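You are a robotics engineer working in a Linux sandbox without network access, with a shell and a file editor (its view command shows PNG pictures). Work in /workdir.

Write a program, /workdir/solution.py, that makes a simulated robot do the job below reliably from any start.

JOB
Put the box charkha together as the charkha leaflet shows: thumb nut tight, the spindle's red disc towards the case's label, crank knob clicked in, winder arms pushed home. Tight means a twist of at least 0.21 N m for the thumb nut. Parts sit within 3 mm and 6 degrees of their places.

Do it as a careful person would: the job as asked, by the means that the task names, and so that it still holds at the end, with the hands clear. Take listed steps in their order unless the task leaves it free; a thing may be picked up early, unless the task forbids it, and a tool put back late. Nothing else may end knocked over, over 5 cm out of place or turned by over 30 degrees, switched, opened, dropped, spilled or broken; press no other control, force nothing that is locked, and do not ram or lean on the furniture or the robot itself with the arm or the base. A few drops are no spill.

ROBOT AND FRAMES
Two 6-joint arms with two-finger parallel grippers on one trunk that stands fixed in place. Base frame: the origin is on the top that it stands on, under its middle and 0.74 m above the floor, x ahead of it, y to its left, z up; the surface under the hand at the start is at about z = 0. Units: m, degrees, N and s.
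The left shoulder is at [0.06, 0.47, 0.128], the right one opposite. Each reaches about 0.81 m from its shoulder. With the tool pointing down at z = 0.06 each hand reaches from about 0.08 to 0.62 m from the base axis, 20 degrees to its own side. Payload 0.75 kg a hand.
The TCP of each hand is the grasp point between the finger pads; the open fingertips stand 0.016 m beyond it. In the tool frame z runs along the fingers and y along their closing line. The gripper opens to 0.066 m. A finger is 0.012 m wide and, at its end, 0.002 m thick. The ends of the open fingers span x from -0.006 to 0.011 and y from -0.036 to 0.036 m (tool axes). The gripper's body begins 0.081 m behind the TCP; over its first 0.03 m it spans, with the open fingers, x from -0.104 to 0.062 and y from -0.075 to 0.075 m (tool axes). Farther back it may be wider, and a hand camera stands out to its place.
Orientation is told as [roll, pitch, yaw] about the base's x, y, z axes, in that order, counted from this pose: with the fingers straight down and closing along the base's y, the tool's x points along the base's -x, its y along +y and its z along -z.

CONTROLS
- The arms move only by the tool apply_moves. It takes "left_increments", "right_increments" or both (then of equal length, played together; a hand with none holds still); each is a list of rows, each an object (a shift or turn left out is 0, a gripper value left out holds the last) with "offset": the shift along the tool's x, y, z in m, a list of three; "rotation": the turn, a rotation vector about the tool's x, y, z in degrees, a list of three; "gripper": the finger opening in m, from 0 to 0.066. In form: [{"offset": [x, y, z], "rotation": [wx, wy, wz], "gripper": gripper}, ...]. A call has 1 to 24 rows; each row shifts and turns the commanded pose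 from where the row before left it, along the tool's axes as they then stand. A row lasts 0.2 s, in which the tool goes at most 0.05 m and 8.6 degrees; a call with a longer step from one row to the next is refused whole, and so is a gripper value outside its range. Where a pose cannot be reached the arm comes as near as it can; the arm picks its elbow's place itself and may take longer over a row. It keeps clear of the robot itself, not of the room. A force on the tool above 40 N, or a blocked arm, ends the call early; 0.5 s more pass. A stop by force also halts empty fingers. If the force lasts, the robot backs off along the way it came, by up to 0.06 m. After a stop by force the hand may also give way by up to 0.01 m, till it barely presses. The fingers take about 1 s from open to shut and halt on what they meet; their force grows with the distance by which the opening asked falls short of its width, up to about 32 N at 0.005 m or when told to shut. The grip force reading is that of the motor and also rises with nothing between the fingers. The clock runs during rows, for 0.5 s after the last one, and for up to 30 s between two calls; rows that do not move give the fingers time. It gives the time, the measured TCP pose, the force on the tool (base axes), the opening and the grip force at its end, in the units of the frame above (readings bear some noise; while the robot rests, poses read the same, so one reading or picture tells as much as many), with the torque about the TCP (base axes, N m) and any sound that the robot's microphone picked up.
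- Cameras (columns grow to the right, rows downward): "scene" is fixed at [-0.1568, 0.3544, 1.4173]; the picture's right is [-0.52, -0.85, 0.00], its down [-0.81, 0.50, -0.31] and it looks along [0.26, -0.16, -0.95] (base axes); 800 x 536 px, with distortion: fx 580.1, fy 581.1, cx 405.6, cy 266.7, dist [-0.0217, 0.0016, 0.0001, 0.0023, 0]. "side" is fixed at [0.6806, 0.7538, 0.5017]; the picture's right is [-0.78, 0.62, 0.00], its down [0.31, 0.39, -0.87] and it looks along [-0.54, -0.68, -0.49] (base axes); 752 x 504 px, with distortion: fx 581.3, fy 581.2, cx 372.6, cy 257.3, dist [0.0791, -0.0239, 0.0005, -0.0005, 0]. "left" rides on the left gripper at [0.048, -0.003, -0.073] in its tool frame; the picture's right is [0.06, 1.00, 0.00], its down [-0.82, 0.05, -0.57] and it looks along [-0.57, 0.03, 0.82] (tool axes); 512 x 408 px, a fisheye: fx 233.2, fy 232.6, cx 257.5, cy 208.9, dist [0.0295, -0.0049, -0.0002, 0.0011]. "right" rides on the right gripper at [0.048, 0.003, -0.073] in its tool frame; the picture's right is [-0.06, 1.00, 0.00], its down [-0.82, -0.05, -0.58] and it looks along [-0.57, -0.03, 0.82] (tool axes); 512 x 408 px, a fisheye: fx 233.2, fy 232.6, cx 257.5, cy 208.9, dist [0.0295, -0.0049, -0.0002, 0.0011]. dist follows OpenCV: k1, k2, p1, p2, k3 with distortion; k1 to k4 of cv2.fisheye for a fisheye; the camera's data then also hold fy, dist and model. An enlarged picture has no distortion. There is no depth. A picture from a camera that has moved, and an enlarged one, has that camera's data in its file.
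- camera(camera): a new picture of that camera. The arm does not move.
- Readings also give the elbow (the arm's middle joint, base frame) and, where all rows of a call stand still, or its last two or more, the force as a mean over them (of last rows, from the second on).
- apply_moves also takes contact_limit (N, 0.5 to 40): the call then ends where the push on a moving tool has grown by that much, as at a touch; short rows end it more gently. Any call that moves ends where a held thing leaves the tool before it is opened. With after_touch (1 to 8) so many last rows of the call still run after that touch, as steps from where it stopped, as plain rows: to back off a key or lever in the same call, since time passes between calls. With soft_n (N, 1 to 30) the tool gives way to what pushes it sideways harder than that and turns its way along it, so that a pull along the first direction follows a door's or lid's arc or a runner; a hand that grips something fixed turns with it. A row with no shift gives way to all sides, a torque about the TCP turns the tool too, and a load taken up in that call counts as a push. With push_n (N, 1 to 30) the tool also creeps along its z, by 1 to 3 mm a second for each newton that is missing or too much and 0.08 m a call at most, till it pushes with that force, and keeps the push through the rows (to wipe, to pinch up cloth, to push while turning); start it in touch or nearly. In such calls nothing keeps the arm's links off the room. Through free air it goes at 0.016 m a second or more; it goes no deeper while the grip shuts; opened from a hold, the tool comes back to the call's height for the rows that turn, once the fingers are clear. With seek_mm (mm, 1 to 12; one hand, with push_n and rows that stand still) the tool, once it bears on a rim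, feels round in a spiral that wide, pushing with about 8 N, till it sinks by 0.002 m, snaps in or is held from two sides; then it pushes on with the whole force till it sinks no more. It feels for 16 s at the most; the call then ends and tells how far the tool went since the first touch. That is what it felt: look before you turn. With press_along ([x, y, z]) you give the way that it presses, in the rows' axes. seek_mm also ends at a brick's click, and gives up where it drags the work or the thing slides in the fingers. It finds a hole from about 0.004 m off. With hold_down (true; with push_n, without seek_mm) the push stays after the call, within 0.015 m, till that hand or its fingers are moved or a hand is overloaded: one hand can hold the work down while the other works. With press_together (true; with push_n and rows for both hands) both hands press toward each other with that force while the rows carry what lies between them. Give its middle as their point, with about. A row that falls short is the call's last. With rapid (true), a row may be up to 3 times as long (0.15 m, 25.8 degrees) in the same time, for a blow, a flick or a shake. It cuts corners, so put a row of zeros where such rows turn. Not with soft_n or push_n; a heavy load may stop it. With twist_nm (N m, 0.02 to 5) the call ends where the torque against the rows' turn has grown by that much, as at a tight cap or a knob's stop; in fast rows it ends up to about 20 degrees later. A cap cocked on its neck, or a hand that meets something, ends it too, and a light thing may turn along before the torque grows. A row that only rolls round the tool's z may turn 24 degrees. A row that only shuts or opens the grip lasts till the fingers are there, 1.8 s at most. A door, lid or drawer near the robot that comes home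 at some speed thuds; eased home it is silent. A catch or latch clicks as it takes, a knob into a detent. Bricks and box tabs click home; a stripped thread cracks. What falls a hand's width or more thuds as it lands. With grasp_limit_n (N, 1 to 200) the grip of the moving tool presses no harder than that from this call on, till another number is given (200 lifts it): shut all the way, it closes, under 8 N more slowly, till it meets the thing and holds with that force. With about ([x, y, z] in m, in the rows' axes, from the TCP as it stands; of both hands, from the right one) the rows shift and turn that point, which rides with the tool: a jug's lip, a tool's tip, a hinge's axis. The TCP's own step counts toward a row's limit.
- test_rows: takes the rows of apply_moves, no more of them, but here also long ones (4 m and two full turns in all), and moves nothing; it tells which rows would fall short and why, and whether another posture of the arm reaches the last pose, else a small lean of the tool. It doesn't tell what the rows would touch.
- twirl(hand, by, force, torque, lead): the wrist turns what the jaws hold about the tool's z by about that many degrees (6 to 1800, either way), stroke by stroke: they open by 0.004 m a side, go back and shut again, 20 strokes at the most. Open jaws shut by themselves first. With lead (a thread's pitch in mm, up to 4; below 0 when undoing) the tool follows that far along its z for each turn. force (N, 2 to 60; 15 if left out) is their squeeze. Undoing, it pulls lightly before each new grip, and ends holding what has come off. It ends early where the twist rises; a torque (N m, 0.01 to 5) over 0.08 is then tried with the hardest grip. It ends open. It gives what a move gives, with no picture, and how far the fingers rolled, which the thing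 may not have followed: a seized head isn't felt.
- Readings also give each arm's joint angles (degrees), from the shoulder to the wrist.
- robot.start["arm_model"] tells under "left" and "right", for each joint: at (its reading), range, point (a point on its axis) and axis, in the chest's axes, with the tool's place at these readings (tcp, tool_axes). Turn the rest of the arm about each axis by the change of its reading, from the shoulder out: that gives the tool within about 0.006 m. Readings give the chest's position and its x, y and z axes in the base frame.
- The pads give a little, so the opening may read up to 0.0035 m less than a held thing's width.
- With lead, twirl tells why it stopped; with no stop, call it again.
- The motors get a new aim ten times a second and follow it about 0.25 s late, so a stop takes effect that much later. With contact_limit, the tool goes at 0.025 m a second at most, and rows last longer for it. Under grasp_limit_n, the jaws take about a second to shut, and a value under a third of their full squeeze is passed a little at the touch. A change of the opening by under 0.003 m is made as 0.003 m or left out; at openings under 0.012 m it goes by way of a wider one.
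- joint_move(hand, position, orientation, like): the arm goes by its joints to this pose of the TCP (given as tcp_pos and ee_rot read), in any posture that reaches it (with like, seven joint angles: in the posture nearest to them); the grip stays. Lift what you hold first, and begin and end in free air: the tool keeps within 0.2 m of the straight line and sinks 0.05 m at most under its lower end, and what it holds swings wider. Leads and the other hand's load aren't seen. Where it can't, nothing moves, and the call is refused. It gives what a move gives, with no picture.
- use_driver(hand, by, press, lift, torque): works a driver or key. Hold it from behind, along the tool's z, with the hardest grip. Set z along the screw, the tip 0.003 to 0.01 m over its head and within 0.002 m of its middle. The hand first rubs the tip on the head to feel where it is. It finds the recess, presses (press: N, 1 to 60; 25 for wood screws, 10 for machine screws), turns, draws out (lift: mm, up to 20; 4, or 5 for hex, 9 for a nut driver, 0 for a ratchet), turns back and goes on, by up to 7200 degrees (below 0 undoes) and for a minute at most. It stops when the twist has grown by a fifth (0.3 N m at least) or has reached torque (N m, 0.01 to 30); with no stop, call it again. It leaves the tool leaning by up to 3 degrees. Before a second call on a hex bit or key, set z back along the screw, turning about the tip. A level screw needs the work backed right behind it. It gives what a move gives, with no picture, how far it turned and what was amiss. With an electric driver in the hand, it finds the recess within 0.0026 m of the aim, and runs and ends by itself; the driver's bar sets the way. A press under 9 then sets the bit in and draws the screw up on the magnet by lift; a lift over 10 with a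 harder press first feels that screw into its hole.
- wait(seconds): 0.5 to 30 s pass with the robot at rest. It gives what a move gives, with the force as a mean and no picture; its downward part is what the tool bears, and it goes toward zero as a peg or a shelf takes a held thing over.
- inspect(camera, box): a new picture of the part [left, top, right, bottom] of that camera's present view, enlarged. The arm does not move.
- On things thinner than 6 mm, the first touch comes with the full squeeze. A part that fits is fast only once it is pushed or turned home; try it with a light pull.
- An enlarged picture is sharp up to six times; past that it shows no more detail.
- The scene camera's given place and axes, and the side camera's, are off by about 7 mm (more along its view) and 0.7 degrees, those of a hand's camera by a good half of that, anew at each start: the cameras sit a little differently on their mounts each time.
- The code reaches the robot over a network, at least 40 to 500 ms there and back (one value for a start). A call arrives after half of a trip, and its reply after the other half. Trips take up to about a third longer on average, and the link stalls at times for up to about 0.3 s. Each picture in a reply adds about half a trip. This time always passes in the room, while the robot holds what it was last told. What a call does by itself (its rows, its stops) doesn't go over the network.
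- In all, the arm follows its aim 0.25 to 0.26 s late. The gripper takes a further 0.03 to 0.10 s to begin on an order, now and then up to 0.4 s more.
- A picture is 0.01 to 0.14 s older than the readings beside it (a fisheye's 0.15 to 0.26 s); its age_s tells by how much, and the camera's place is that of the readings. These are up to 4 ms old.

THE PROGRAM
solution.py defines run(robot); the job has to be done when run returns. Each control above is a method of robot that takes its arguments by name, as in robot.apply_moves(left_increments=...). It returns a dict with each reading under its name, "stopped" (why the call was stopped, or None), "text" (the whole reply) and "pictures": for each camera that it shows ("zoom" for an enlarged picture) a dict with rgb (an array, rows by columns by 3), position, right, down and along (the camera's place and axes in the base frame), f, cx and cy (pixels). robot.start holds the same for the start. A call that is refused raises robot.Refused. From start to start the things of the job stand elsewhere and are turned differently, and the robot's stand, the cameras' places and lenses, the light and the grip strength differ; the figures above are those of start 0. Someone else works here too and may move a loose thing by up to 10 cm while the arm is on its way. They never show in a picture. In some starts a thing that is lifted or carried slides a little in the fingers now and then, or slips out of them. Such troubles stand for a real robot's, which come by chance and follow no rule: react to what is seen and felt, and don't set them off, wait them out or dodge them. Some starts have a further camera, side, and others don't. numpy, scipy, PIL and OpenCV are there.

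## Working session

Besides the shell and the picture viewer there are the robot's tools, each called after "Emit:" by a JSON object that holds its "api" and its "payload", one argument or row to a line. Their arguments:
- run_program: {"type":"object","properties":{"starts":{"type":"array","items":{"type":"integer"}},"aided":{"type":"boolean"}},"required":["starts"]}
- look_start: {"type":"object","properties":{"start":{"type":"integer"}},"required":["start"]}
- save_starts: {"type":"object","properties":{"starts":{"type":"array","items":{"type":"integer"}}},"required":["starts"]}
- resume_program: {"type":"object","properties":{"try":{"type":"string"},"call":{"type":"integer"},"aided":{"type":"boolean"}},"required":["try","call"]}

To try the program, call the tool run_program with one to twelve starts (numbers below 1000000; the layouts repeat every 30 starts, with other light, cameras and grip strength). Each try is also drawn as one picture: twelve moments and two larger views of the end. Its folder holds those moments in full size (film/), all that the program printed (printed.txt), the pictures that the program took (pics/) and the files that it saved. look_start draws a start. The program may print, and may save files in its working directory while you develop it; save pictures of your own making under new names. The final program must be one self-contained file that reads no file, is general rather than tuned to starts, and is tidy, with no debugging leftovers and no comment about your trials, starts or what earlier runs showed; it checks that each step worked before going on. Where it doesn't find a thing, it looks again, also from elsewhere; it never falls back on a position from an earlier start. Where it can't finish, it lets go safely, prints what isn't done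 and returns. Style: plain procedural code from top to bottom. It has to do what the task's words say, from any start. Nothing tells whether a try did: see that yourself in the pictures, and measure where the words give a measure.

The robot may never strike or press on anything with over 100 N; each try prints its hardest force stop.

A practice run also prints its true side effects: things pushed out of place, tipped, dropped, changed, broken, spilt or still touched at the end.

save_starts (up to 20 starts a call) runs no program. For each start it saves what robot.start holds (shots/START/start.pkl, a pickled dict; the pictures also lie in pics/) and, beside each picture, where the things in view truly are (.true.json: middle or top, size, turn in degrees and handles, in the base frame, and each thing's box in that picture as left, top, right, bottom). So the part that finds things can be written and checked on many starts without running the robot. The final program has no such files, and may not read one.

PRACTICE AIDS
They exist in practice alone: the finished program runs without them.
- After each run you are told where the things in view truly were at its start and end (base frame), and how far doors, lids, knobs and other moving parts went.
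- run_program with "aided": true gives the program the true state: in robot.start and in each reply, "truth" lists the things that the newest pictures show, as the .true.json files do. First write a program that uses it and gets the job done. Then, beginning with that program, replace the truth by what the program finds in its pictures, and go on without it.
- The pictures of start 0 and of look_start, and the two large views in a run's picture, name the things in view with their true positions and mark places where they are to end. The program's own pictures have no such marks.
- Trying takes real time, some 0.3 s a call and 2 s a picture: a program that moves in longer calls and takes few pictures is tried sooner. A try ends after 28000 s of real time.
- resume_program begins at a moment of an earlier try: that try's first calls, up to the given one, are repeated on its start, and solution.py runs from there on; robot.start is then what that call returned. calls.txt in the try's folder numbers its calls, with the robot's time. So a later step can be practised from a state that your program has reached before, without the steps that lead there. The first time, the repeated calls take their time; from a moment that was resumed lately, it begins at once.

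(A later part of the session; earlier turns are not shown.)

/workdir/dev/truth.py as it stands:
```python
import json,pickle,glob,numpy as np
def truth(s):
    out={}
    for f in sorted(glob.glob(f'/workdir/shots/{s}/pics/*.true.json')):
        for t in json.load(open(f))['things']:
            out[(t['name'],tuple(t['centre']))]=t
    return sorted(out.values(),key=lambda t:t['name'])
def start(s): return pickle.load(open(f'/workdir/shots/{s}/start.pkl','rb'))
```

```bash
cd /workdir/dev; python3 -c "
from truth import *
import matplotlib
" ; python3 -c "
from truth import *
L=np.array([.06,.47]);R=np.array([.06,-.47])
for s in range(30):
    T=truth(s)+truth(s+30) if s<10 else truth(s)
    seen=set(); out=[]
    for t in T:
        k=(t['name'],tuple(t['centre']))
        if k in seen or t['name'] in('dobby lag','spindle rest'): continue
        seen.add(k)
        c=np.array(t['centre'][:2]); 
        out.append('%s %d/%d'%({'brass bush':'bu','charkha case':'CASE','crank knob':'kn','knob block':'blk','large wheel':'LW','small wheel':'SW','spindle':'sp','spindle holder':'ho','thumb nut':'nut','winder arm':'a','winder hub':'hub','charkha leaflet':'leaf'}[t['name']],100*np.linalg.norm(c-L),100*np.linalg.norm(c-R)))
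    print(s,' '.join(out))
for s in range(40):
  for t in truth(s):
    if t['name']=='charkha leaflet': print(s,t)
"; ls ../runs
```

```text
0 bu 40/53 bu 73/42 CASE 47/53 kn 63/60 blk 68/53 LW 76/28 SW 88/41 sp 54/61 ho 43/78 nut 56/38 a 41/54 a 19/81 a 14/80 a 36/57 hub 35/92
1 bu 54/78 bu 32/62 kn 51/66 LW 59/36 SW 66/47 sp 45/76 ho 40/90 nut 39/56 a 21/96 a 42/112 a 15/102 a 36/112 hub 43/104
2 bu 43/70 bu 72/38 CASE 47/53 kn 54/69 blk 68/53 LW 68/26 SW 81/44 sp 55/59 ho 46/89 nut 72/30 a 39/54 a 34/78 a 21/77 a 26/89 hub 34/96
3 bu 39/55 bu 79/36 CASE 47/53 kn 61/62 blk 68/53 LW 78/19 SW 87/48 sp 53/62 ho 40/82 nut 70/42 a 26/67 a 15/84 a 45/73 a 16/77 hub 26/84
4 bu 78/37 bu 70/50 CASE 47/53 kn 61/54 blk 65/54 LW 76/18 SW 86/42 sp 52/63 ho 25/78 nut 72/41 a 48/45 a 19/87 a 14/79 a 31/88 hub 47/88
5 bu 37/59 bu 64/55 CASE 45/60 kn 53/80 blk 67/60 LW 69/25 SW 80/36 sp 51/67 ho 41/95 nut 71/49 a 44/50 a 42/86 a 19/76 a 31/91 hub 19/75
6 bu 39/55 bu 66/51 kn 56/59 LW 69/29 SW 77/37 sp 56/67 ho 43/83 nut 45/50 a 49/99 a 28/84 a 16/88 a 55/77 hub 38/91
7 bu 76/35 bu 64/60 CASE 47/53 leaf 67/74 kn 71/50 LW 73/20 SW 90/46 sp 54/64 ho 43/75 nut 60/51 a 30/63 a 20/74 a 23/88 a 47/47 hub 42/95 blk 68/53
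8 bu 54/69 bu 65/47 CASE 47/53 kn 59/52 blk 68/53 LW 80/25 SW 89/48 sp 51/62 ho 44/74 nut 82/36 a 27/90 a 22/80 a 40/82 a 31/79 hub 44/97
9 bu 75/51 bu 55/40 CASE 50/55 kn 85/37 blk 71/57 LW 76/25 SW 78/39 sp 57/67 ho 44/80 nut 89/57 a 20/74 a 41/53 a 48/92 a 26/83 hub 27/95
10 bu 48/75 bu 63/59 CASE 47/53 kn 67/34 blk 68/53 LW 80/28 SW 90/49 sp 53/60 ho 41/75 nut 61/32 a 28/65 a 26/93 a 27/81 a 15/78 hub 46/87
11 bu 54/41 bu 75/49 CASE 50/55 kn 70/53 blk 71/57 LW 68/25 SW 88/56 sp 58/61 ho 50/77 nut 83/40 a 40/81 a 25/79 a 27/67 a 22/87 hub 41/93
12 bu 36/60 bu 46/49 CASE 45/60 kn 70/39 blk 67/60 LW 70/24 SW 82/37 sp 56/69 ho 43/80 nut 74/43 a 33/86 a 48/94 a 19/88 a 23/73 hub 45/103
13 bu 58/37 bu 65/55 CASE 50/55 kn 49/47 blk 71/57 LW 76/25 SW 82/35 sp 55/64 ho 47/76 nut 63/65 a 40/98 a 33/61 a 20/83 a 28/87 hub 46/86
14 bu 40/55 bu 68/33 CASE 45/60 kn 56/41 blk 67/60 LW 71/23 SW 78/47 sp 57/62 ho 47/80 nut 47/48 a 20/84 a 28/98 a 27/85 a 34/88 hub 44/95
15 bu 49/46 bu 53/60 CASE 47/53 kn 63/50 blk 63/54 LW 73/20 SW 80/25 sp 56/65 ho 47/74 nut 71/44 a 54/39 a 35/59 a 45/91 a 25/82 hub 38/83
16 bu 83/52 bu 51/42 CASE 47/53 leaf 68/72 kn 75/49 LW 77/17 SW 85/35 sp 51/66 ho 44/78 nut 74/37 a 18/75 a 35/59 a 23/71 a 19/78 hub 45/91
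17 bu 85/31 bu 67/46 CASE 47/53 kn 48/76 blk 68/53 LW 76/18 SW 75/44 sp 54/63 ho 32/61 nut 85/48 a 42/85 a 20/86 a 26/95 a 20/73 hub 30/80
18 bu 61/55 bu 54/77 CASE 45/60 kn 74/56 blk 67/60 LW 74/27 SW 85/50 sp 52/70 ho 45/81 nut 78/34 a 22/93 a 19/81 a 23/71 a 41/101 hub 35/91
19 bu 41/54 bu 89/53 CASE 45/60 kn 68/48 blk 67/60 LW 72/29 SW 78/45 sp 55/69 ho 46/80 nut 70/52 a 15/88 a 26/86 a 25/69 a 32/87 hub 42/93
20 bu 64/49 bu 52/72 CASE 47/53 kn 63/58 blk 68/53 LW 76/21 SW 85/45 sp 44/71 ho 29/80 nut 45/49 a 18/80 a 24/88 a 17/76 a 36/57 hub 37/94
21 bu 62/65 bu 58/68 CASE 45/60 kn 63/57 blk 67/60 LW 71/31 SW 85/48 sp 50/74 ho 42/84 nut 68/51 a 30/87 a 20/76 a 51/101 a 15/89 hub 34/98
22 bu 76/37 bu 62/58 CASE 47/53 kn 63/56 blk 67/53 LW 77/17 SW 78/29 sp 52/63 ho 44/74 nut 64/48 a 13/82 a 17/94 a 32/61 a 31/97 hub 51/91
23 bu 68/47 bu 44/49 CASE 47/53 kn 56/65 blk 68/53 LW 73/21 SW 76/44 sp 53/59 ho 37/82 nut 87/49 a 46/85 a 26/74 a 25/68 a 25/82 hub 21/73
24 bu 69/45 bu 79/40 CASE 47/53 kn 60/52 blk 68/53 LW 70/23 SW 82/24 sp 53/63 ho 43/76 nut 68/29 a 42/52 a 29/91 a 22/76 a 42/87 hub 42/99
25 bu 41/52 bu 45/81 CASE 43/58 kn 52/71 blk 64/57 LW 75/24 SW 72/42 sp 55/58 ho 40/79 nut 78/53 a 23/70 a 18/90 a 36/97 a 33/87 hub 24/83
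26 bu 73/30 bu 86/35 CASE 47/53 kn 79/33 blk 68/53 LW 72/21 SW 81/46 sp 54/63 ho 27/66 nut 65/47 a 36/89 a 43/75 a 19/77 a 25/86 hub 47/93
27 bu 40/54 bu 71/47 CASE 47/53 kn 68/52 blk 64/51 LW 75/20 SW 86/45 sp 48/66 ho 33/98 nut 71/35 a 21/76 a 37/87 a 22/82 a 14/80 hub 33/80
28 bu 52/79 bu 75/37 CASE 50/55 kn 73/53 blk 70/55 LW 75/26 SW 90/45 sp 54/65 ho 44/84 nut 80/45 a 19/81 a 38/94 a 57/71 a 30/66 hub 31/86
29 bu 69/44 bu 75/47 CASE 47/53 kn 61/34 blk 68/53 LW 79/28 SW 85/47 sp 50/65 ho 21/73 nut 92/39 a 35/95 a 34/86 a 52/73 a 17/82 hub 43/75
7 {'name': 'charkha leaflet', 'centre': [0.592, 0.055, 0.133], 'size': [0.42, 0.193, 0.265], 'yaw': -89.0, 'tilt': 0, 'foot_top_z': [0.0, 0.265], 'box': [406, 97, 657, 344]}
16 {'name': 'charkha leaflet', 'centre': [0.589, 0.03, 0.133], 'size': [0.42, 0.193, 0.265], 'yaw': -90.0, 'tilt': 0, 'foot_top_z': [0.0, 0.265], 'box': [439, 163, 568, 315]}
003_start0
004_start0
005_start1
005_start6Traceback (most recent call last):
  File "<string>", line 3, in <module>
    import matplotlib
ModuleNotFoundError: No module named 'matplotlib'
```

```bash
cd /workdir/dev; cat > kin.py <<'EOF'
import numpy as np
from scipy.spatial.transform import Rotation as Rot
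R0=np.diag([-1.,1,-1])
SIGN={'left':-1,'right':1}
SH={'left':np.array([.06,.47,.128]),'right':np.array([.06,-.47,.128])}
def Rx(a): c,s=np.cos(a),np.sin(a); return np.array([[1,0,0],[0,c,-s],[0,s,c]])
def Ry(a): c,s=np.cos(a),np.sin(a); return np.array([[c,0,s],[0,1,0],[-s,0,c]])
def Rz(a): c,s=np.cos(a),np.sin(a); return np.array([[c,-s,0],[s,c,0],[0,0,1]])
def T(R=np.eye(3),p=(0,0,0)):
    M=np.eye(4); M[:3,:3]=R; M[:3,3]=p; return M
inv=np.linalg.inv
def rpy2R(a): return Rot.from_euler('xyz',a,degrees=True).as_matrix()@R0
def R2rpy(R): return Rot.from_matrix(R@R0).as_euler('xyz',degrees=True)
def rv(R): return Rot.from_matrix(R).as_rotvec()
def ex(w): return Rot.from_rotvec(w).as_matrix()
def pose(r,h): return T(rpy2R(r[h+'_ee_rot']),r[h+'_tcp_pos'])
UP=np.array([.05955,0,.3]); LT=.1997
def fk(h,a,elbow=False):
    B=Rz(a[0]); e=SH[h]+B@Ry(a[1])@UP; F=B@Ry(a[1]+a[2]); w=e+F[:,2]*.3
    R=F@Rz(a[3])@Ry(a[4])@Rz(a[5])
    M=T(R,w+R[:,2]*LT)
    return (M,e) if elbow else M
def joints(r,h):
    q=np.radians(r[h+'_joint angles']); s=SIGN[h]
    return np.array([s*q[0],q[1],q[3],s*q[4],q[5],s*q[6]])
def ik(h,M):
    w=M[:3,3]-M[:3,2]*LT-SH[h]
    az=np.arctan2(w[1],w[0]); r=np.hypot(w[0],w[1]); d=np.linalg.norm(w); L=np.linalg.norm(UP); off=np.arctan2(UP[0],UP[2])
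    if d>L+.3: return None
    bend=np.arccos((d*d-L*L-.09)/(2*L*.3)); al=np.arccos((d*d+L*L-.09)/(2*L*d))
    q2=np.arctan2(r,w[2])-al-off; q4=bend+off
    W=(Rz(az)@Ry(q2+q4)).T@M[:3,:3]
    return np.array([az,q2,q4,np.arctan2(W[1,2],W[0,2]),np.arccos(W[2,2]),np.arctan2(W[2,1],-W[2,0])])
def jac(h,a):
    M=fk(h,a); J=np.zeros((6,6))
    for i in range(6):
        b=a.copy(); b[i]+=1e-6; N=fk(h,b)
        J[:3,i]=(N[:3,3]-M[:3,3])/1e-6; J[3:,i]=rv(N[:3,:3]@M[:3,:3].T)/1e-6
    return J
def fine_joints(r,h):
    a=joints(r,h); a0=a.copy(); M=pose(r,h); e0=np.array(r[h+'_elbow'])
    def res(a):
        N,e=fk(h,a,True)
        return np.r_[(N[:3,3]-M[:3,3])/1e-4,rv(N[:3,:3]@M[:3,:3].T)/np.radians(.04),(e-e0)/1e-4,(a-a0)/np.radians(.04)]
    from scipy.optimize import least_squares
    return least_squares(res,a).x
EOF
cat > drv.py <<'EOF'
import pickle,time,numpy as np
from kin import *
class D:
    def __init__(s,robot):
        s.rb=robot; s.r=robot.start; s.cmd={h:pose(s.r,h) for h in SIGN}; s.log=[]; s.n=0; s.t0=time.time()
    def note(s,r,tag=''):
        s.r=r; s.log.append((tag,{k:v for k,v in r.items() if k not in('pictures','text','truth')},{h:s.cmd[h].copy() for h in SIGN})); return r
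    def rows(s,h,poses,grip=None,tag='',**kw):
        rows=[]; c=s.cmd[h]
        for M in poses:
            d=inv(c)@M; rows.append({'offset':d[:3,3].tolist(),'rotation':np.degrees(rv(d[:3,:3])).tolist()}); c=M
        if grip is not None: rows[0]['gripper']=grip
        r=s.rb.apply_moves(**{h+'_increments':rows},**kw); s.cmd[h]=c
        s.note(r,tag)
        if r['stopped']: print('STOPPED',r['stopped']); s.cmd[h]=pose(r,h)
        return r
    def line(s,h,M,step=.04,ang=8,grip=None,tag='',**kw):
        c=s.cmd[h]; w=rv(c[:3,:3].T@M[:3,:3]); d=M[:3,3]-c[:3,3]
        n=max(1,int(np.ceil(max(np.linalg.norm(d)/step,np.degrees(np.linalg.norm(w))/ang))))
        P=[T(c[:3,:3]@ex(w*i/n),c[:3,3]+d*i/n) for i in range(1,n+1)]
        for i in range(0,n,24):
            r=s.rows(h,P[i:i+24],grip,tag,**kw)
            if r['stopped']: break
        return r
    def jline(s,h,M,grip=None):
        a=ik(h,s.cmd[h]); b=ik(h,M)
        n=1
        while True:
            P=[fk(h,a+(b-a)*i/n) for i in range(n+1)]
            if all(np.linalg.norm(P[i+1][:3,3]-P[i][:3,3])<.045 and np.linalg.norm(rv(P[i+1][:3,:3]@P[i][:3,:3].T))<np.radians(8) for i in range(n)): break
            n+=1
        for i in range(1,n+1,24): r=s.rows(h,P[i:i+24],grip)
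        return r
    def jm(s,h,M):
        r=s.rb.joint_move(hand=h,position=M[:3,3].tolist(),orientation=R2rpy(M[:3,:3]).tolist()); s.cmd[h]=M.copy(); return s.note(r,'jm')
    def wait(s,t=.5,tag='wait'): return s.note(s.rb.wait(seconds=t),tag)
    def pic(s,cam,box=None,tag=''):
        r=s.rb.camera(camera=cam) if box is None else s.rb.inspect(camera=cam,box=[float(b) for b in box])
        p=dict(list(r['pictures'].values())[0]); p['cam']=cam; p['tag']=tag; p['read']=s.log[-1][1] if s.log else {k:v for k,v in s.r.items() if k!='pictures'}; p['truth']=r.get('truth')
        pickle.dump(p,open('p%03d.pkl'%s.n,'wb')); s.n+=1
        return p
    def save(s): pickle.dump(s.log,open('log.pkl','wb'))
    def show(s,h,tag=''):
        r=s.r; print(tag,'t',r['time_s'],r[h+'_tcp_pos'],r[h+'_ee_rot'],'F',r[h+'_contact_force'],'T',r[h+'_ft_torque'],r[h+'_grip_width'],r[h+'_gripper_force'],r['stopped'])
def down(p,yaw=0,pitch=0): return T(Rz(np.radians(yaw))@Ry(np.radians(pitch))@R0,p)
def project(p,X):
    X=np.atleast_2d(X)-p['position']; x=X@p['right']; y=X@p['down']; z=X@p['along']
    if p.get('model')=='fisheye':
        r=np.hypot(x,y)+1e-12; t=np.arctan2(r,z); k=p['dist']; td=t*(1+k[0]*t**2+k[1]*t**4+k[2]*t**6+k[3]*t**8)
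        return np.c_[p['cx']+p['f']*td*x/r,p['cy']+p['fy']*td*y/r]
    x=x/z;y=y/z
    if p.get('model')=='radial':
        k1,k2,p1,p2,k3=p['dist']; r2=x*x+y*y; g=1+k1*r2+k2*r2**2+k3*r2**3
        x,y=x*g+2*p1*x*y+p2*(r2+2*x*x),y*g+p1*(r2+2*y*y)+2*p2*x*y
    return np.c_[p['cx']+p['f']*x,p['cy']+p.get('fy',p['f'])*y]
EOF
python3 -c "
from drv import *
log=None
from truth import *
for s in range(3):
  st=start(s)
  for h in SIGN:
    a=joints(st,h); M=pose(st,h); N,e=fk(h,a,True); print(np.round(1000*(N-M)[:3,3],1),np.round(np.degrees(ik(h,M)-a),2), np.round(np.degrees(fine_joints(st,h)-a),3))
    p=st['pictures'][h]; C=T(np.c_[p['right'],p['down'],p['along']],p['position']); print(np.round(inv(M)@C,4)[:3].tolist())
"
cat > ../solution.py <<'EOF'
import sys; sys.path.insert(0,'/workdir/dev')
from drv import *
def run(robot):
    d=D(robot)
    d.jm('right',down([.25,-.3,.25]))
    def look(h,X,yaw,pitch,dist,size,tag,lift=0):
        # camera looks at X from dist
        R=down([0,0,0],yaw,pitch)[:3,:3]
        v=np.array([-.42,0,.91]); v/=np.linalg.norm(v)
        p=np.array(X)-R@(v*dist+np.array([.048,0,-.073]))
        M=T(R,p)
        if ik(h,M) is None: print('unreachable',tag); return
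        c=d.cmd[h].copy(); c[2,3]=max(c[2,3],.13); d.line(h,c)
        N=M.copy(); N[2,3]=max(N[2,3],.13); d.jline(h,N); d.line(h,M); d.wait()
        pic=d.pic(h,tag=tag)
        u=project(pic,X)[0]; s=233*size/dist
        d.pic(h,[u[0]-s,u[1]-s,u[0]+s,u[1]+s],tag=tag+'_z')
    look('left',[.407,.388,.02],-20,-35,.15,.05,'hub1')
    look('left',[.407,.388,.02],-45,-50,.16,.05,'hub2')
    look('left',[.407,.388,.02],0,20,.16,.05,'hub3')
    look('left',[.204,.334,.02],30,-20,.16,.06,'arm1')
    look('left',[.204,.334,.02],-60,20,.16,.06,'arm2')
    look('left',[.421,.226,.02],-45,-30,.17,.06,'holder1')
    look('left',[.421,.226,.02],-120,20,.18,.06,'holder2')
    look('left',[.25,.14,.03],-90,-25,.17,.06,'stud1')
    look('left',[.25,.14,.03],-20,20,.18,.06,'stud2')
    look('left',[.25,.05,.05],-60,-30,.17,.05,'axle1')
    look('left',[.391,.043,.02],-30,-20,.17,.07,'spindle1')
    look('left',[.391,.043,.02],-80,-30,.17,.05,'spindle2')
    look('left',[.462,-.016,.01],-50,-30,.16,.04,'knob1')
    d.line('left',down([.3,.15,.2],0,-20))
    for y in (.17,.06):
        d.line('left',down([.42,y,.15],0,-25)); d.wait()
        d.pic('left',tag='leaf')
        for b in ([130,90,260,220],[250,90,380,220],[190,190,320,320]): d.pic('left',b,tag='leafz')
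    d.line('left',down([.3,.3,.25]))
    look('right',[.254,-.268,.02],40,-35,.2,.08,'LW1')
    look('right',[.446,-.325,.02],20,-40,.17,.06,'SW1')
    look('right',[.381,-.194,.006],30,-30,.14,.03,'bush1')
    look('right',[.097,-.091,.009],80,-30,.14,.03,'nut1')
    look('right',[.462,-.016,.01],40,-10,.15,.04,'knob2')
    look('right',[.25,-.07,.04],80,-30,.16,.05,'axle2')
    d.save()
EOF
```

```text
[-0.1 -0.   0. ] [-0.03 -0.01  0.02  0.08 -0.04 -0.11] [ 0.012 -0.006  0.002  0.028 -0.021 -0.039]
[[0.0589, -0.8162, -0.5748, 0.0473], [0.9983, 0.0488, 0.033, -0.0029], [0.0011, -0.5757, 0.8176, -0.0729]]
[-0.6  0.1  0.3] [-0.06  0.01  0.04 -0.02 -0.09  0.05] [-0.054  0.086 -0.076 -0.023 -0.002  0.03 ]
[[-0.0596, -0.8155, -0.5758, 0.0483], [0.9983, -0.0481, -0.0353, 0.0019], [0.0011, -0.5768, 0.8169, -0.0735]]
[-0.2 -0.2  0.1] [ 0.01  0.03 -0.01  0.05 -0.02 -0.11] [ 0.022  0.053 -0.026  0.03  -0.001 -0.049]
[[0.0594, -0.8159, -0.5753, 0.0484], [0.9982, 0.0483, 0.0346, -0.0022], [-0.0004, -0.5762, 0.8173, -0.0732]]
[-0.4  0.5 -0. ] [-0.09  0.02 -0.02  0.   -0.09  0.  ] [-0.071 -0.002 -0.017 -0.016 -0.075  0.011]
[[-0.0597, -0.8162, -0.5746, 0.0467], [0.9982, -0.0487, -0.0346, 0.0033], [0.0002, -0.5757, 0.8178, -0.0736]]
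[-0.2  0.2  0. ] [-0.07  0.03 -0.03  0.09 -0.03 -0.06] [-0.033  0.036 -0.037  0.035 -0.018 -0.018]
[[0.0598, -0.8155, -0.5758, 0.0478], [0.9982, 0.0495, 0.0335, -0.0036], [0.0011, -0.5767, 0.817, -0.0733]]
[-0.5  0.2 -0.1] [-0.03  0.01 -0.03 -0.06 -0.01  0.07] [-0.076 -0.018  0.003  0.012 -0.027  0.025]
[[-0.0598, -0.8156, -0.5756, 0.0487], [0.9981, -0.0482, -0.0354, 0.0028], [0.0011, -0.5766, 0.817, -0.0735]]
```

Emit:
{"api": "run_program", "payload": {
  "starts": [0],
  "aided": true
}}

```text
start 0: the program crashed; ended at 114 s after 123 calls; force stops 0; side effects: box charkha leaflet is still touched; picture: runs/006_start0/film.png
truly, at the start (base frame, m): brass bush middle [0.081, 0.063, 0.006], turned -117.0 degrees; brass bush middle [0.381, -0.194, 0.006], turned 129.0 degrees; large wheel middle [0.254, -0.268, 0.016], turned 6.0 degrees; small wheel middle [0.446, -0.325, 0.02], turned 142.0 degrees; spindle holder middle [0.421, 0.226, 0.023], turned 133.0 degrees; spindle middle [0.391, 0.043, 0.021], turned 169.0 degrees; winder hub middle [0.407, 0.388, 0.021], turned 135.0 degrees; winder arm middle [0.139, 0.067, 0.02], turned -82.0 degrees; winder arm middle [0.204, 0.334, 0.02], turned 121.0 degrees; winder arm middle [0.035, 0.332, 0.02], turned -136.0 degrees; winder arm middle [0.033, 0.109, 0.02], turned 73.0 degrees; crank knob middle [0.462, -0.016, 0.009], turned 44.0 degrees; thumb nut middle [0.097, -0.091, 0.009], turned -148.0 degrees; charkha case middle [0.25, 0.03, 0.043], turned -90.0 degrees; spindle rest middle [0.388, 0.023, 0.013], turned -101.0 degrees; knob block middle [0.44, -0.095, 0.01], turned -90.0 degrees
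truly, at the end (base frame, m): brass bush middle [0.081, 0.063, 0.006], turned -117.0 degrees; brass bush middle [0.381, -0.194, 0.006], turned 129.0 degrees; large wheel middle [0.254, -0.268, 0.016], turned 6.0 degrees; small wheel middle [0.446, -0.325, 0.02], turned 142.0 degrees; spindle holder middle [0.421, 0.226, 0.023], turned 133.0 degrees; spindle middle [0.391, 0.043, 0.021], turned 169.0 degrees; winder hub middle [0.407, 0.388, 0.021], turned 135.0 degrees; winder arm middle [0.139, 0.067, 0.02], turned -82.0 degrees; winder arm middle [0.204, 0.334, 0.02], turned 121.0 degrees; winder arm middle [0.035, 0.332, 0.02], turned -136.0 degrees; winder arm middle [0.033, 0.109, 0.02], turned 73.0 degrees; crank knob middle [0.462, -0.016, 0.009], turned 44.0 degrees; thumb nut middle [0.097, -0.091, 0.009], turned -148.0 degrees; knob block middle [0.44, -0.095, 0.01], turned -90.0 degrees; charkha leaflet middle [0.618, 0.046, 0.133], turned -84.0 degrees; spindle rest middle [0.388, 0.023, 0.013], turned -101.0 degrees
Traceback (most recent call last):
  File "solution.py", line 41, in run
    look('right',[.462,-.016,.01],40,-10,.15,.04,'knob2')
    ~~~~^^^^^^^^^^^^^^^^^^^^^^^^^^^^^^^^^^^^^^^^^^^^^^^^^
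  File "solution.py", line 17, in look
    d.pic(h,[u[0]-s,u[1]-s,u[0]+s,u[1]+s],tag=tag+'_z')
    ~~~~~^^^^^^^^^^^^^^^^^^^^^^^^^^^^^^^^^^^^^^^^^^^^^^
  File "/workdir/dev/drv.py", line 38, in pic
    r=s.rb.camera(camera=cam) if box is None else s.rb.inspect(camera=cam,box=[float(b) for b in box])
                                                  ~~~~~~~~~~~~^^^^^^^^^^^^^^^^^^^^^^^^^^^^^^^^^^^^^^^^
Refused: 523.0524309315117 is not a number from 0 to 512
```

```bash
cd /workdir/dev; cat > sheet.py <<'EOF'
import sys,pickle,glob
from PIL import Image,ImageDraw
def sheet(ims,out,cols=3,w=512,h=512):
    rows=(len(ims)+cols-1)//cols
    W=Image.new('RGB',(cols*w,rows*h))
    for i,(tag,im) in enumerate(ims):
        im=Image.fromarray(im) if not isinstance(im,Image.Image) else im.copy()
        k=min(w/im.width,h/im.height); im=im.resize((int(im.width*k),int(im.height*k)),Image.LANCZOS) if k!=1 else im
        ImageDraw.Draw(im).text((3,3),tag,fill='yellow'); W.paste(im,((i%cols)*w,(i//cols)*h))
    W.save(out)
if __name__=='__main__':
    run=glob.glob('/workdir/runs/'+sys.argv[1]+'*')[0]
    idx=eval(sys.argv[2]); ims=[]
    for i in idx:
        p=pickle.load(open(f'{run}/p{i:03d}.pkl','rb')); ims.append((f"{i} {p['tag']}",p['rgb']))
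    sheet(ims,'/workdir/dev/s.png' if len(sys.argv)<5 else sys.argv[4],int(sys.argv[3]) if len(sys.argv)>3 else 3)
EOF
cat ../runs/006*/printed.txt | head -3; ls ../runs/006*/*.pkl | wc -l; python3 sheet.py 006 "range(1,26,2)" 4
```

```text
Traceback (most recent call last):
43
```

View /workdir/dev/s.png

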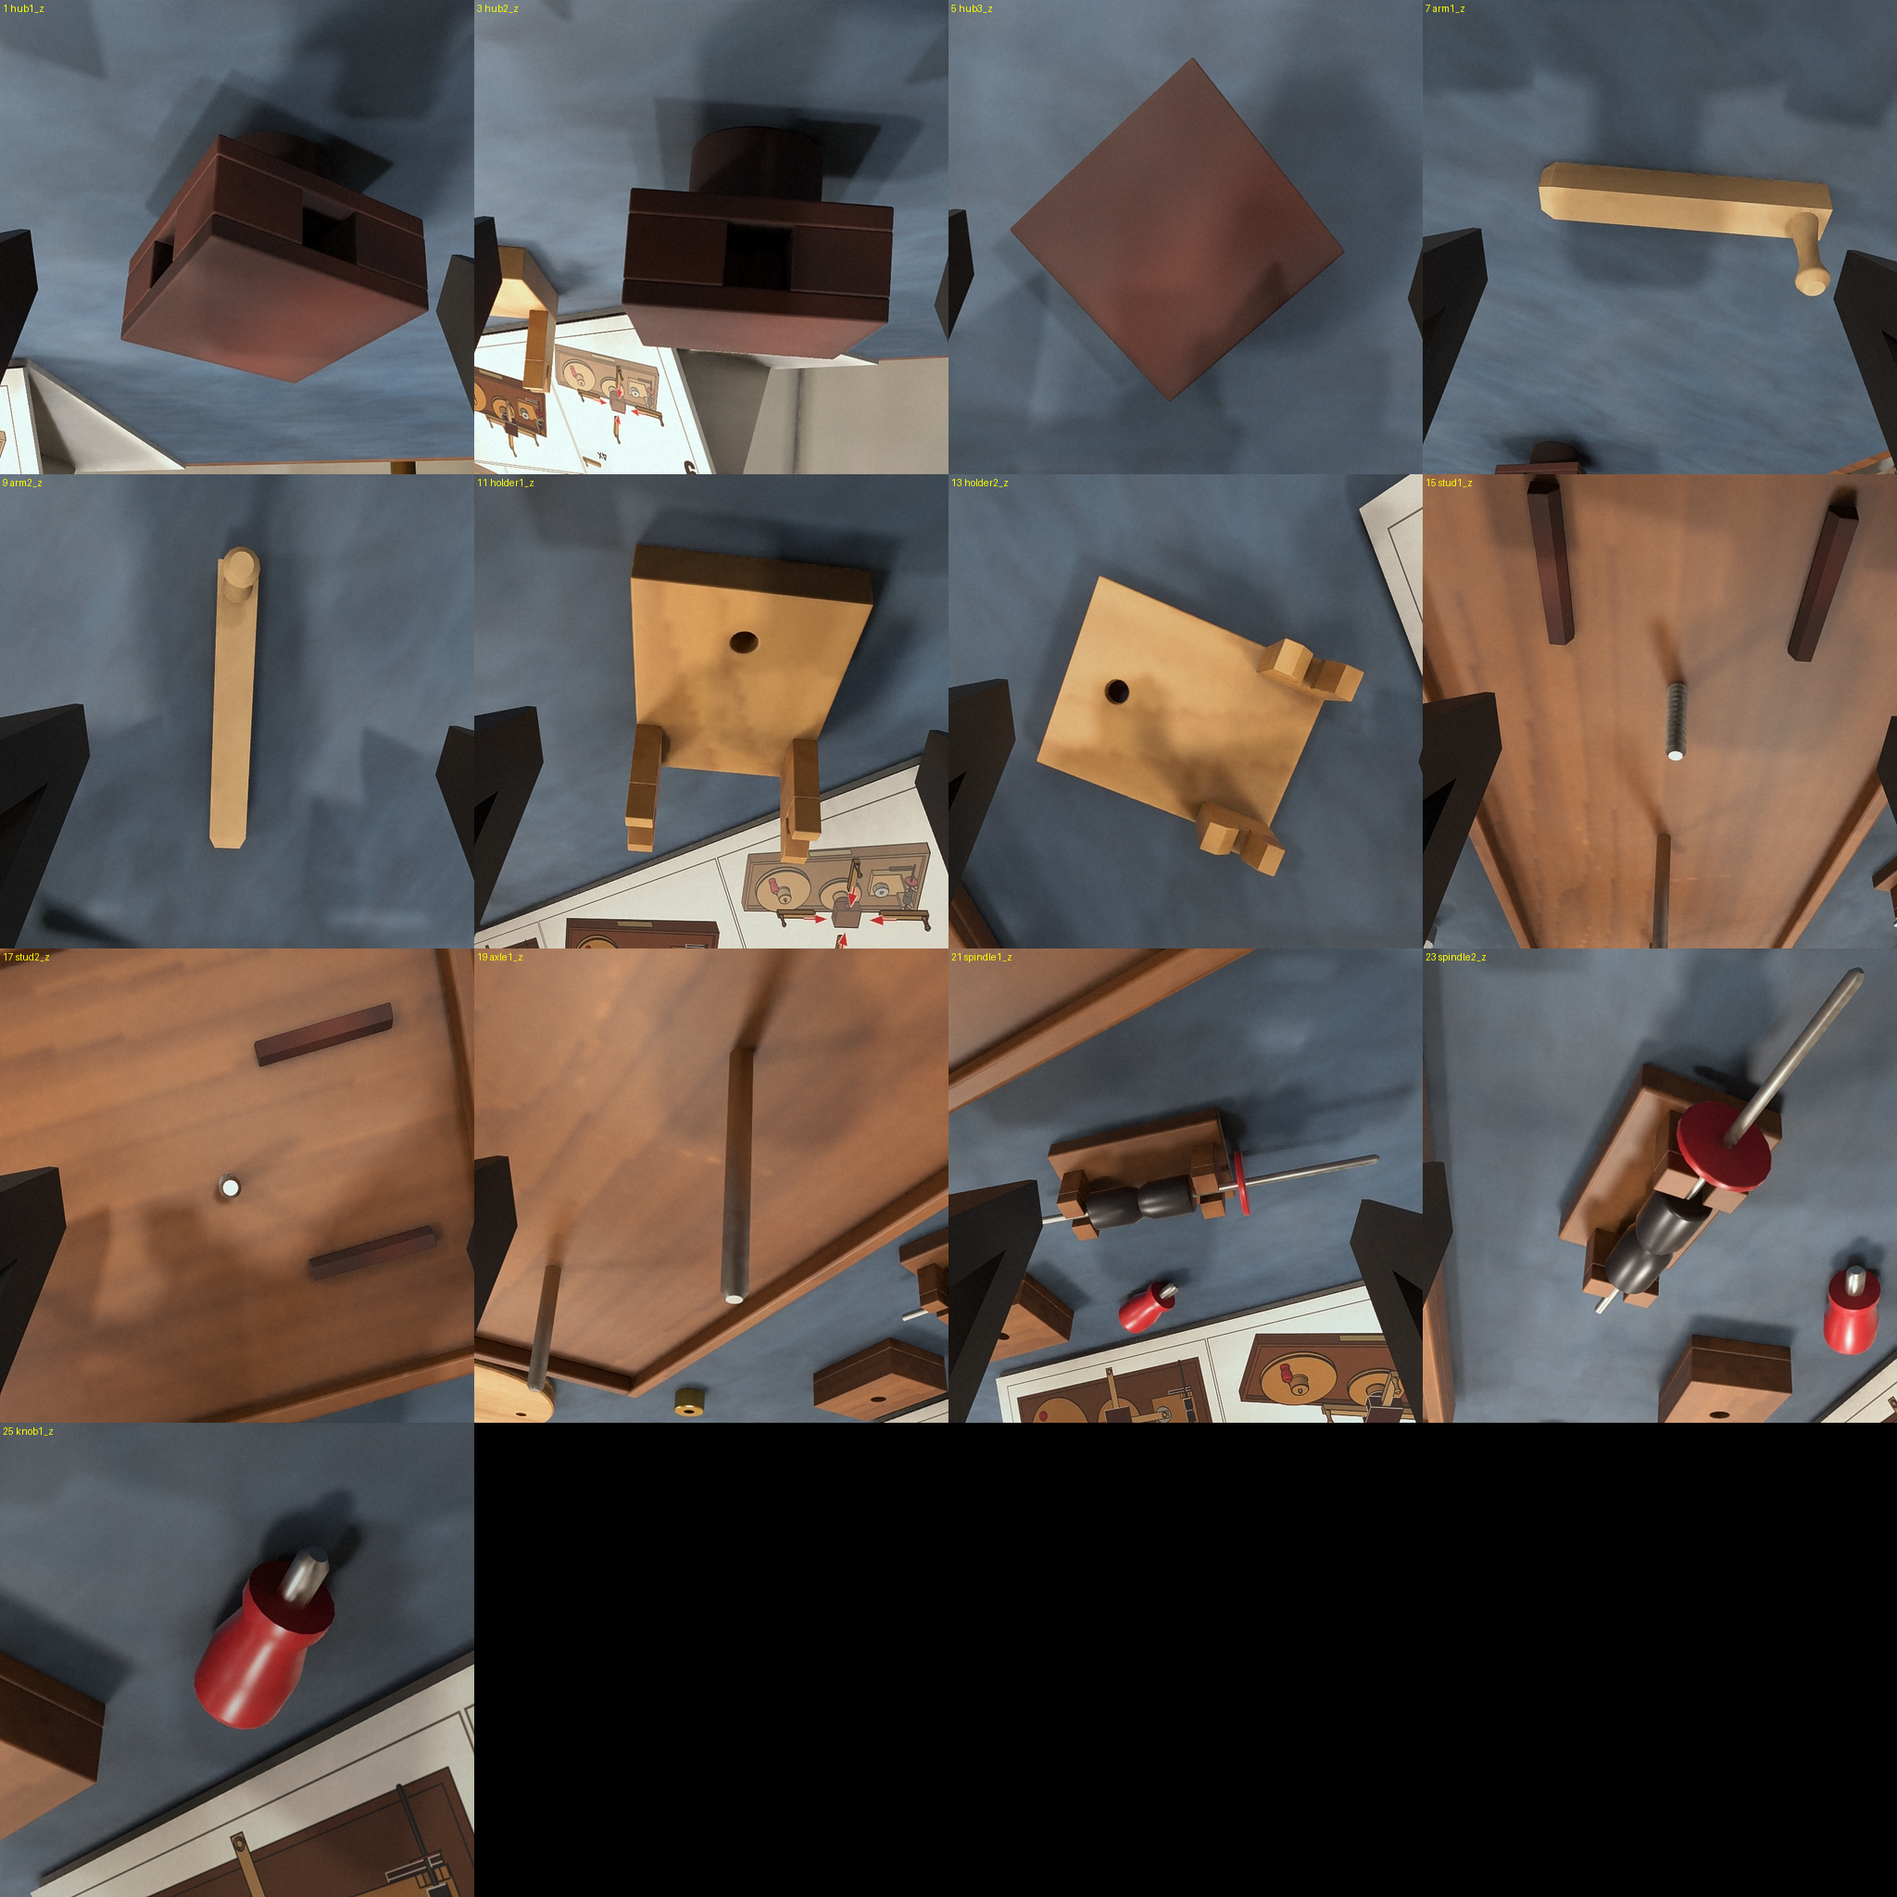

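```bash
cd /workdir/dev; python3 sheet.py 006 "[27,28,29,31,32,33,35,37,39,41,30,42]" 4; python3 -c "
from PIL import Image
im=Image.open('s.png'); im.rotate(180).save('s.png')"
```

```text
(no output)
```

View /workdir/dev/s.png

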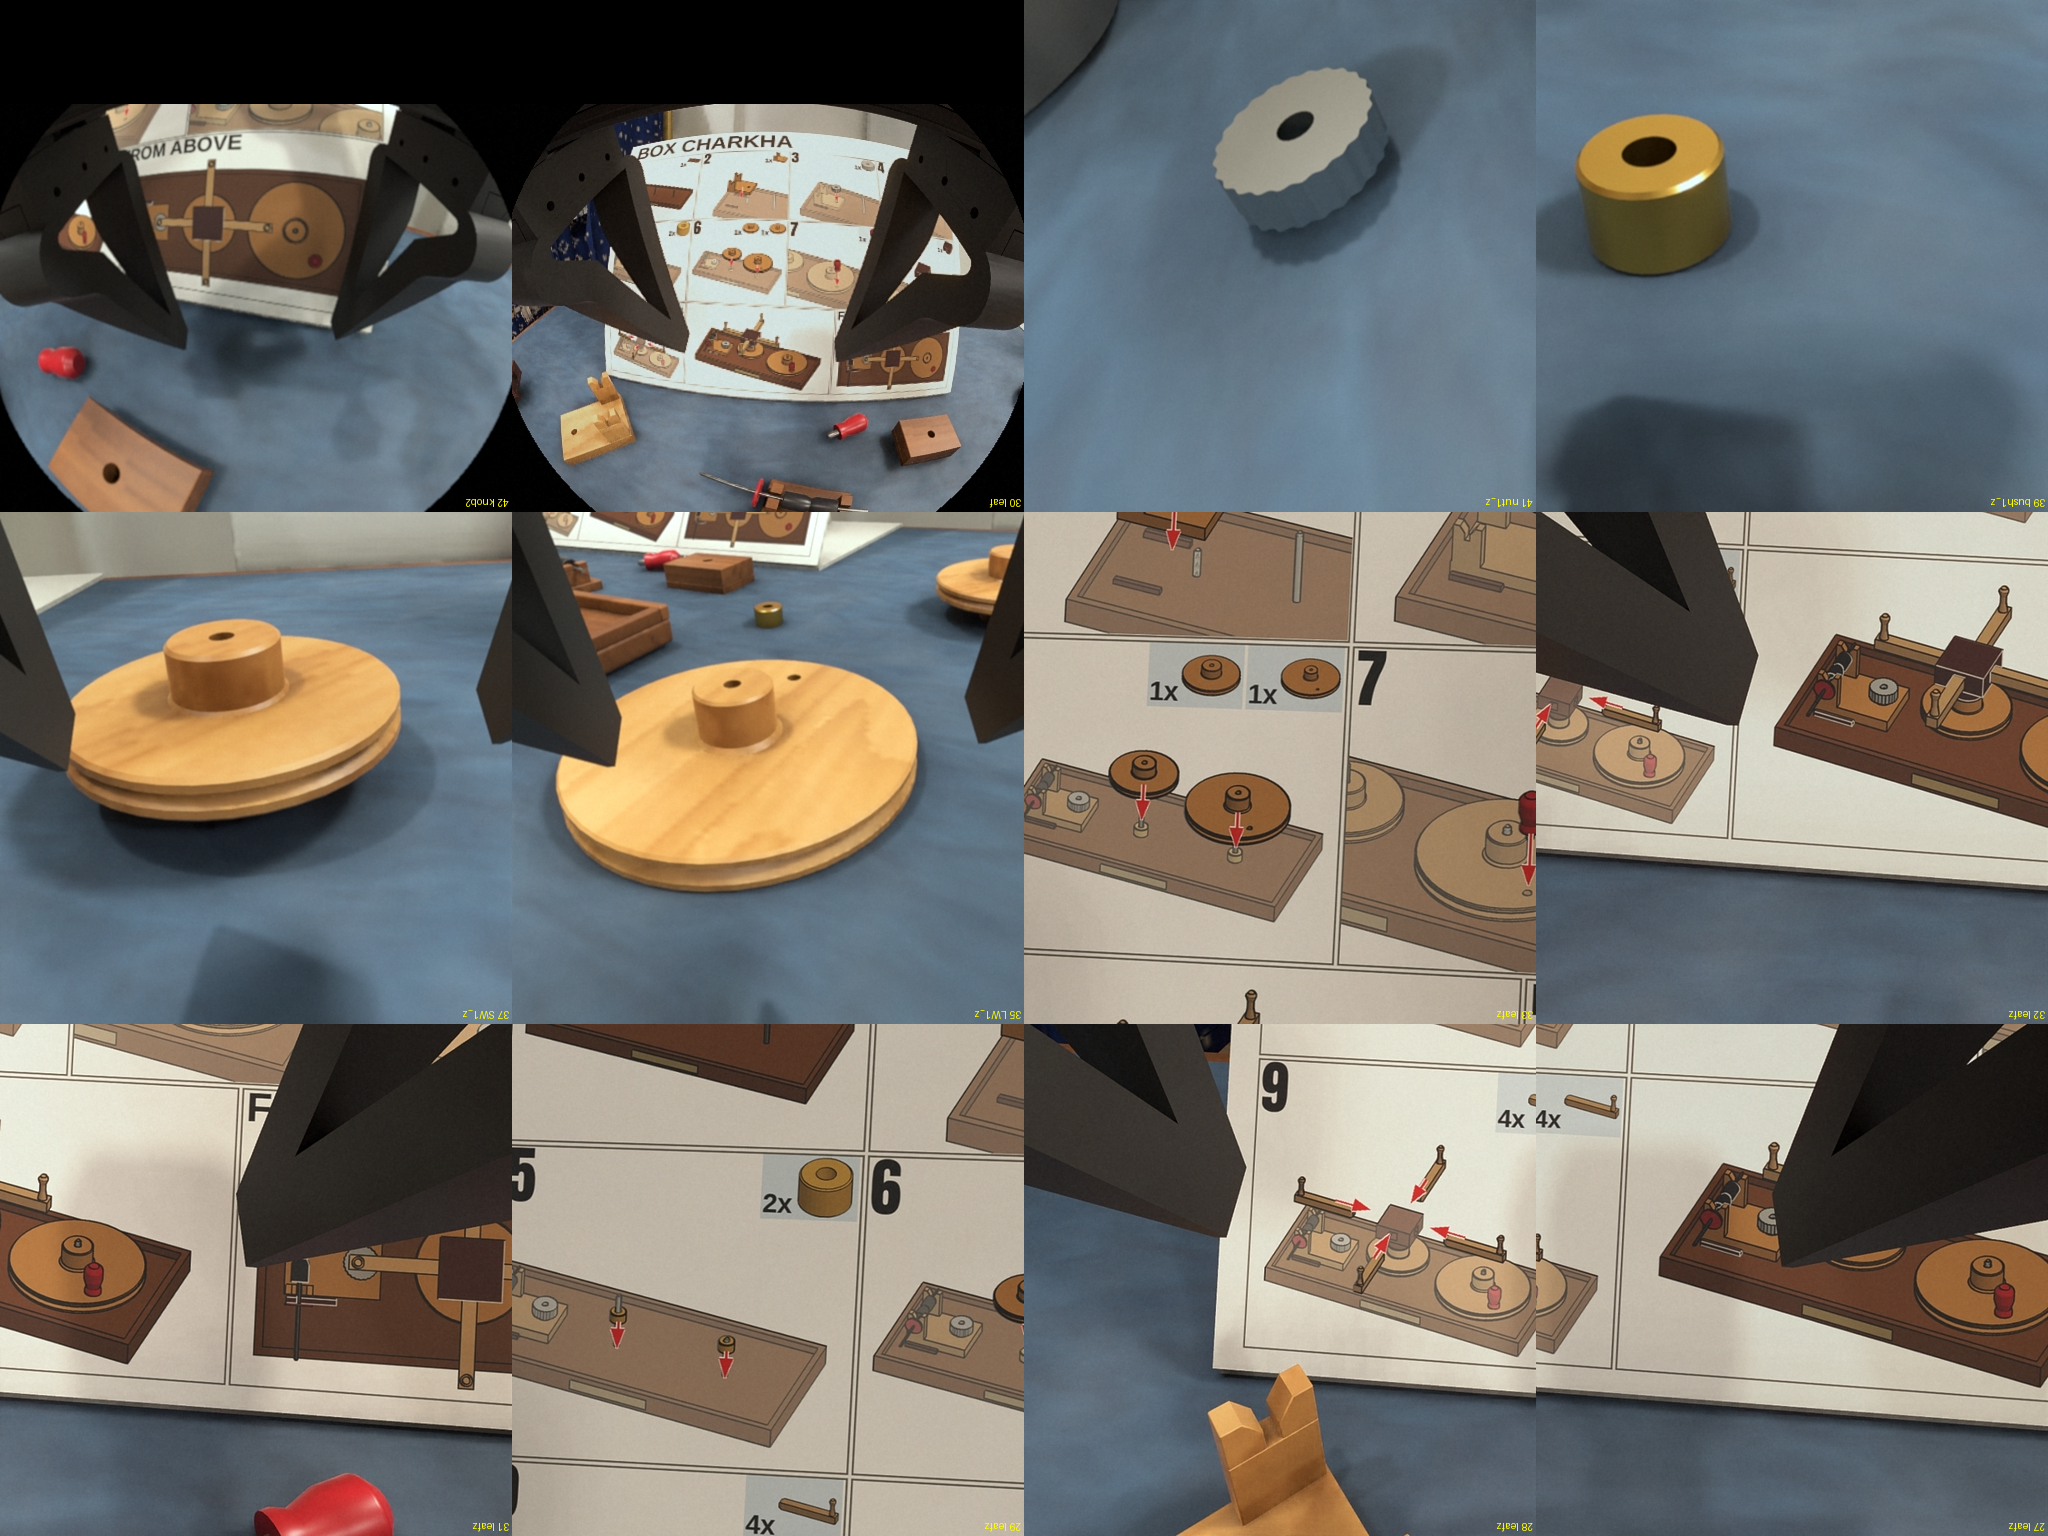

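```bash
cd /workdir/dev; cat > tri.py <<'EOF'
import json,numpy as np
from scipy.optimize import least_squares
from kin import *
def cam(n):
    d=json.load(open(f'/workdir/runs/003_start0/pics/{n:03d}_zoom.json')); return d
A=cam(9);B=cam(10)
pts={'c_FL':((88,314),(423,447)),'c_FR':((561,41),(68,146)),'c_NR':((690,219),(291,76)),'c_NL':((210,507),(684,322)),
'stud_top':((252,337.5),(460.5,276)),'stud_bot':((254,351),(461.5,319)),'ax1_top':((366,249.5),(364,141)),'ax1_bot':((362.5,287),(369,252)),'ax2_top':((527.5,165.5),(247,93)),'ax2_bot':((520,195),(253,168)),
'railF_out':((151.5,350),(477,386)),'railF_in':((204,321),(428,349)),'railN_out':((203,432),(583,336)),'railN_in':((255,402),(534,304))}
def pr(c,X,e):
    R=np.c_[c['right'],c['down'],c['along']]@ex(e[:3]); x=R.T@(X-c['position']-e[3:]); return np.array([c['cx']+c['f']*x[0]/x[2],c['cy']+c['f']*x[1]/x[2]])
N=list(pts)
def res(v):
    X=v[12:].reshape(-1,3); r=[]
    for i,n in enumerate(N): r+=list(pr(A,X[i],v[:6])-pts[n][0])+list(pr(B,X[i],v[6:12])-pts[n][1])
    r+=list(v[:3]/.012)+list(v[3:6]/.007)+list(v[6:9]/.012)+list(v[9:12]/.007)
    for i,xy in enumerate([(.33,.22),(.33,-.16),(.17,-.16),(.17,.22)]): r+=list((X[i,:2]-xy)/.0005)+[(X[i,2]-X[0,2])/.0002]
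    r.append((X[6,2]-.086)/.0002)
    return r
s=least_squares(res,np.r_[np.zeros(12),np.tile([.25,.03,.02],len(N))])
print(s.cost,s.x[:12])
for n,x in zip(N,s.x[12:].reshape(-1,3)): print(n,np.round(1000*np.array([.03-x[1],x[0]-.25,x[2]]),1))
EOF
python3 tri.py
```

```text
20.50689773609002 [-0.00276684  0.0012116   0.00686596 -0.01304244  0.00276769  0.01023783
 -0.01176301 -0.00492429  0.00830257 -0.00715515 -0.00169158  0.00399318]
c_FL [-190.2   80.    22.9]
c_FR [190.1  79.1  22.9]
c_NR [190.1 -79.2  22.9]
c_NL [-190.   -79.8   23.1]
stud_top [-109.3    0.    43.8]
stud_bot [-108.6   -0.3   17.1]
ax1_top [-22.8  -1.   86. ]
ax1_bot [-22.7  -0.1  17.2]
ax2_top [104.4  -1.1  66.4]
ax2_bot [104.5  -0.4  16.5]
railF_out [-167.8   33.7   23.2]
railF_in [-127.    33.4   22.7]
railN_out [-167.6  -32.7   23.7]
railN_in [-127.6  -32.8   22.6]
```

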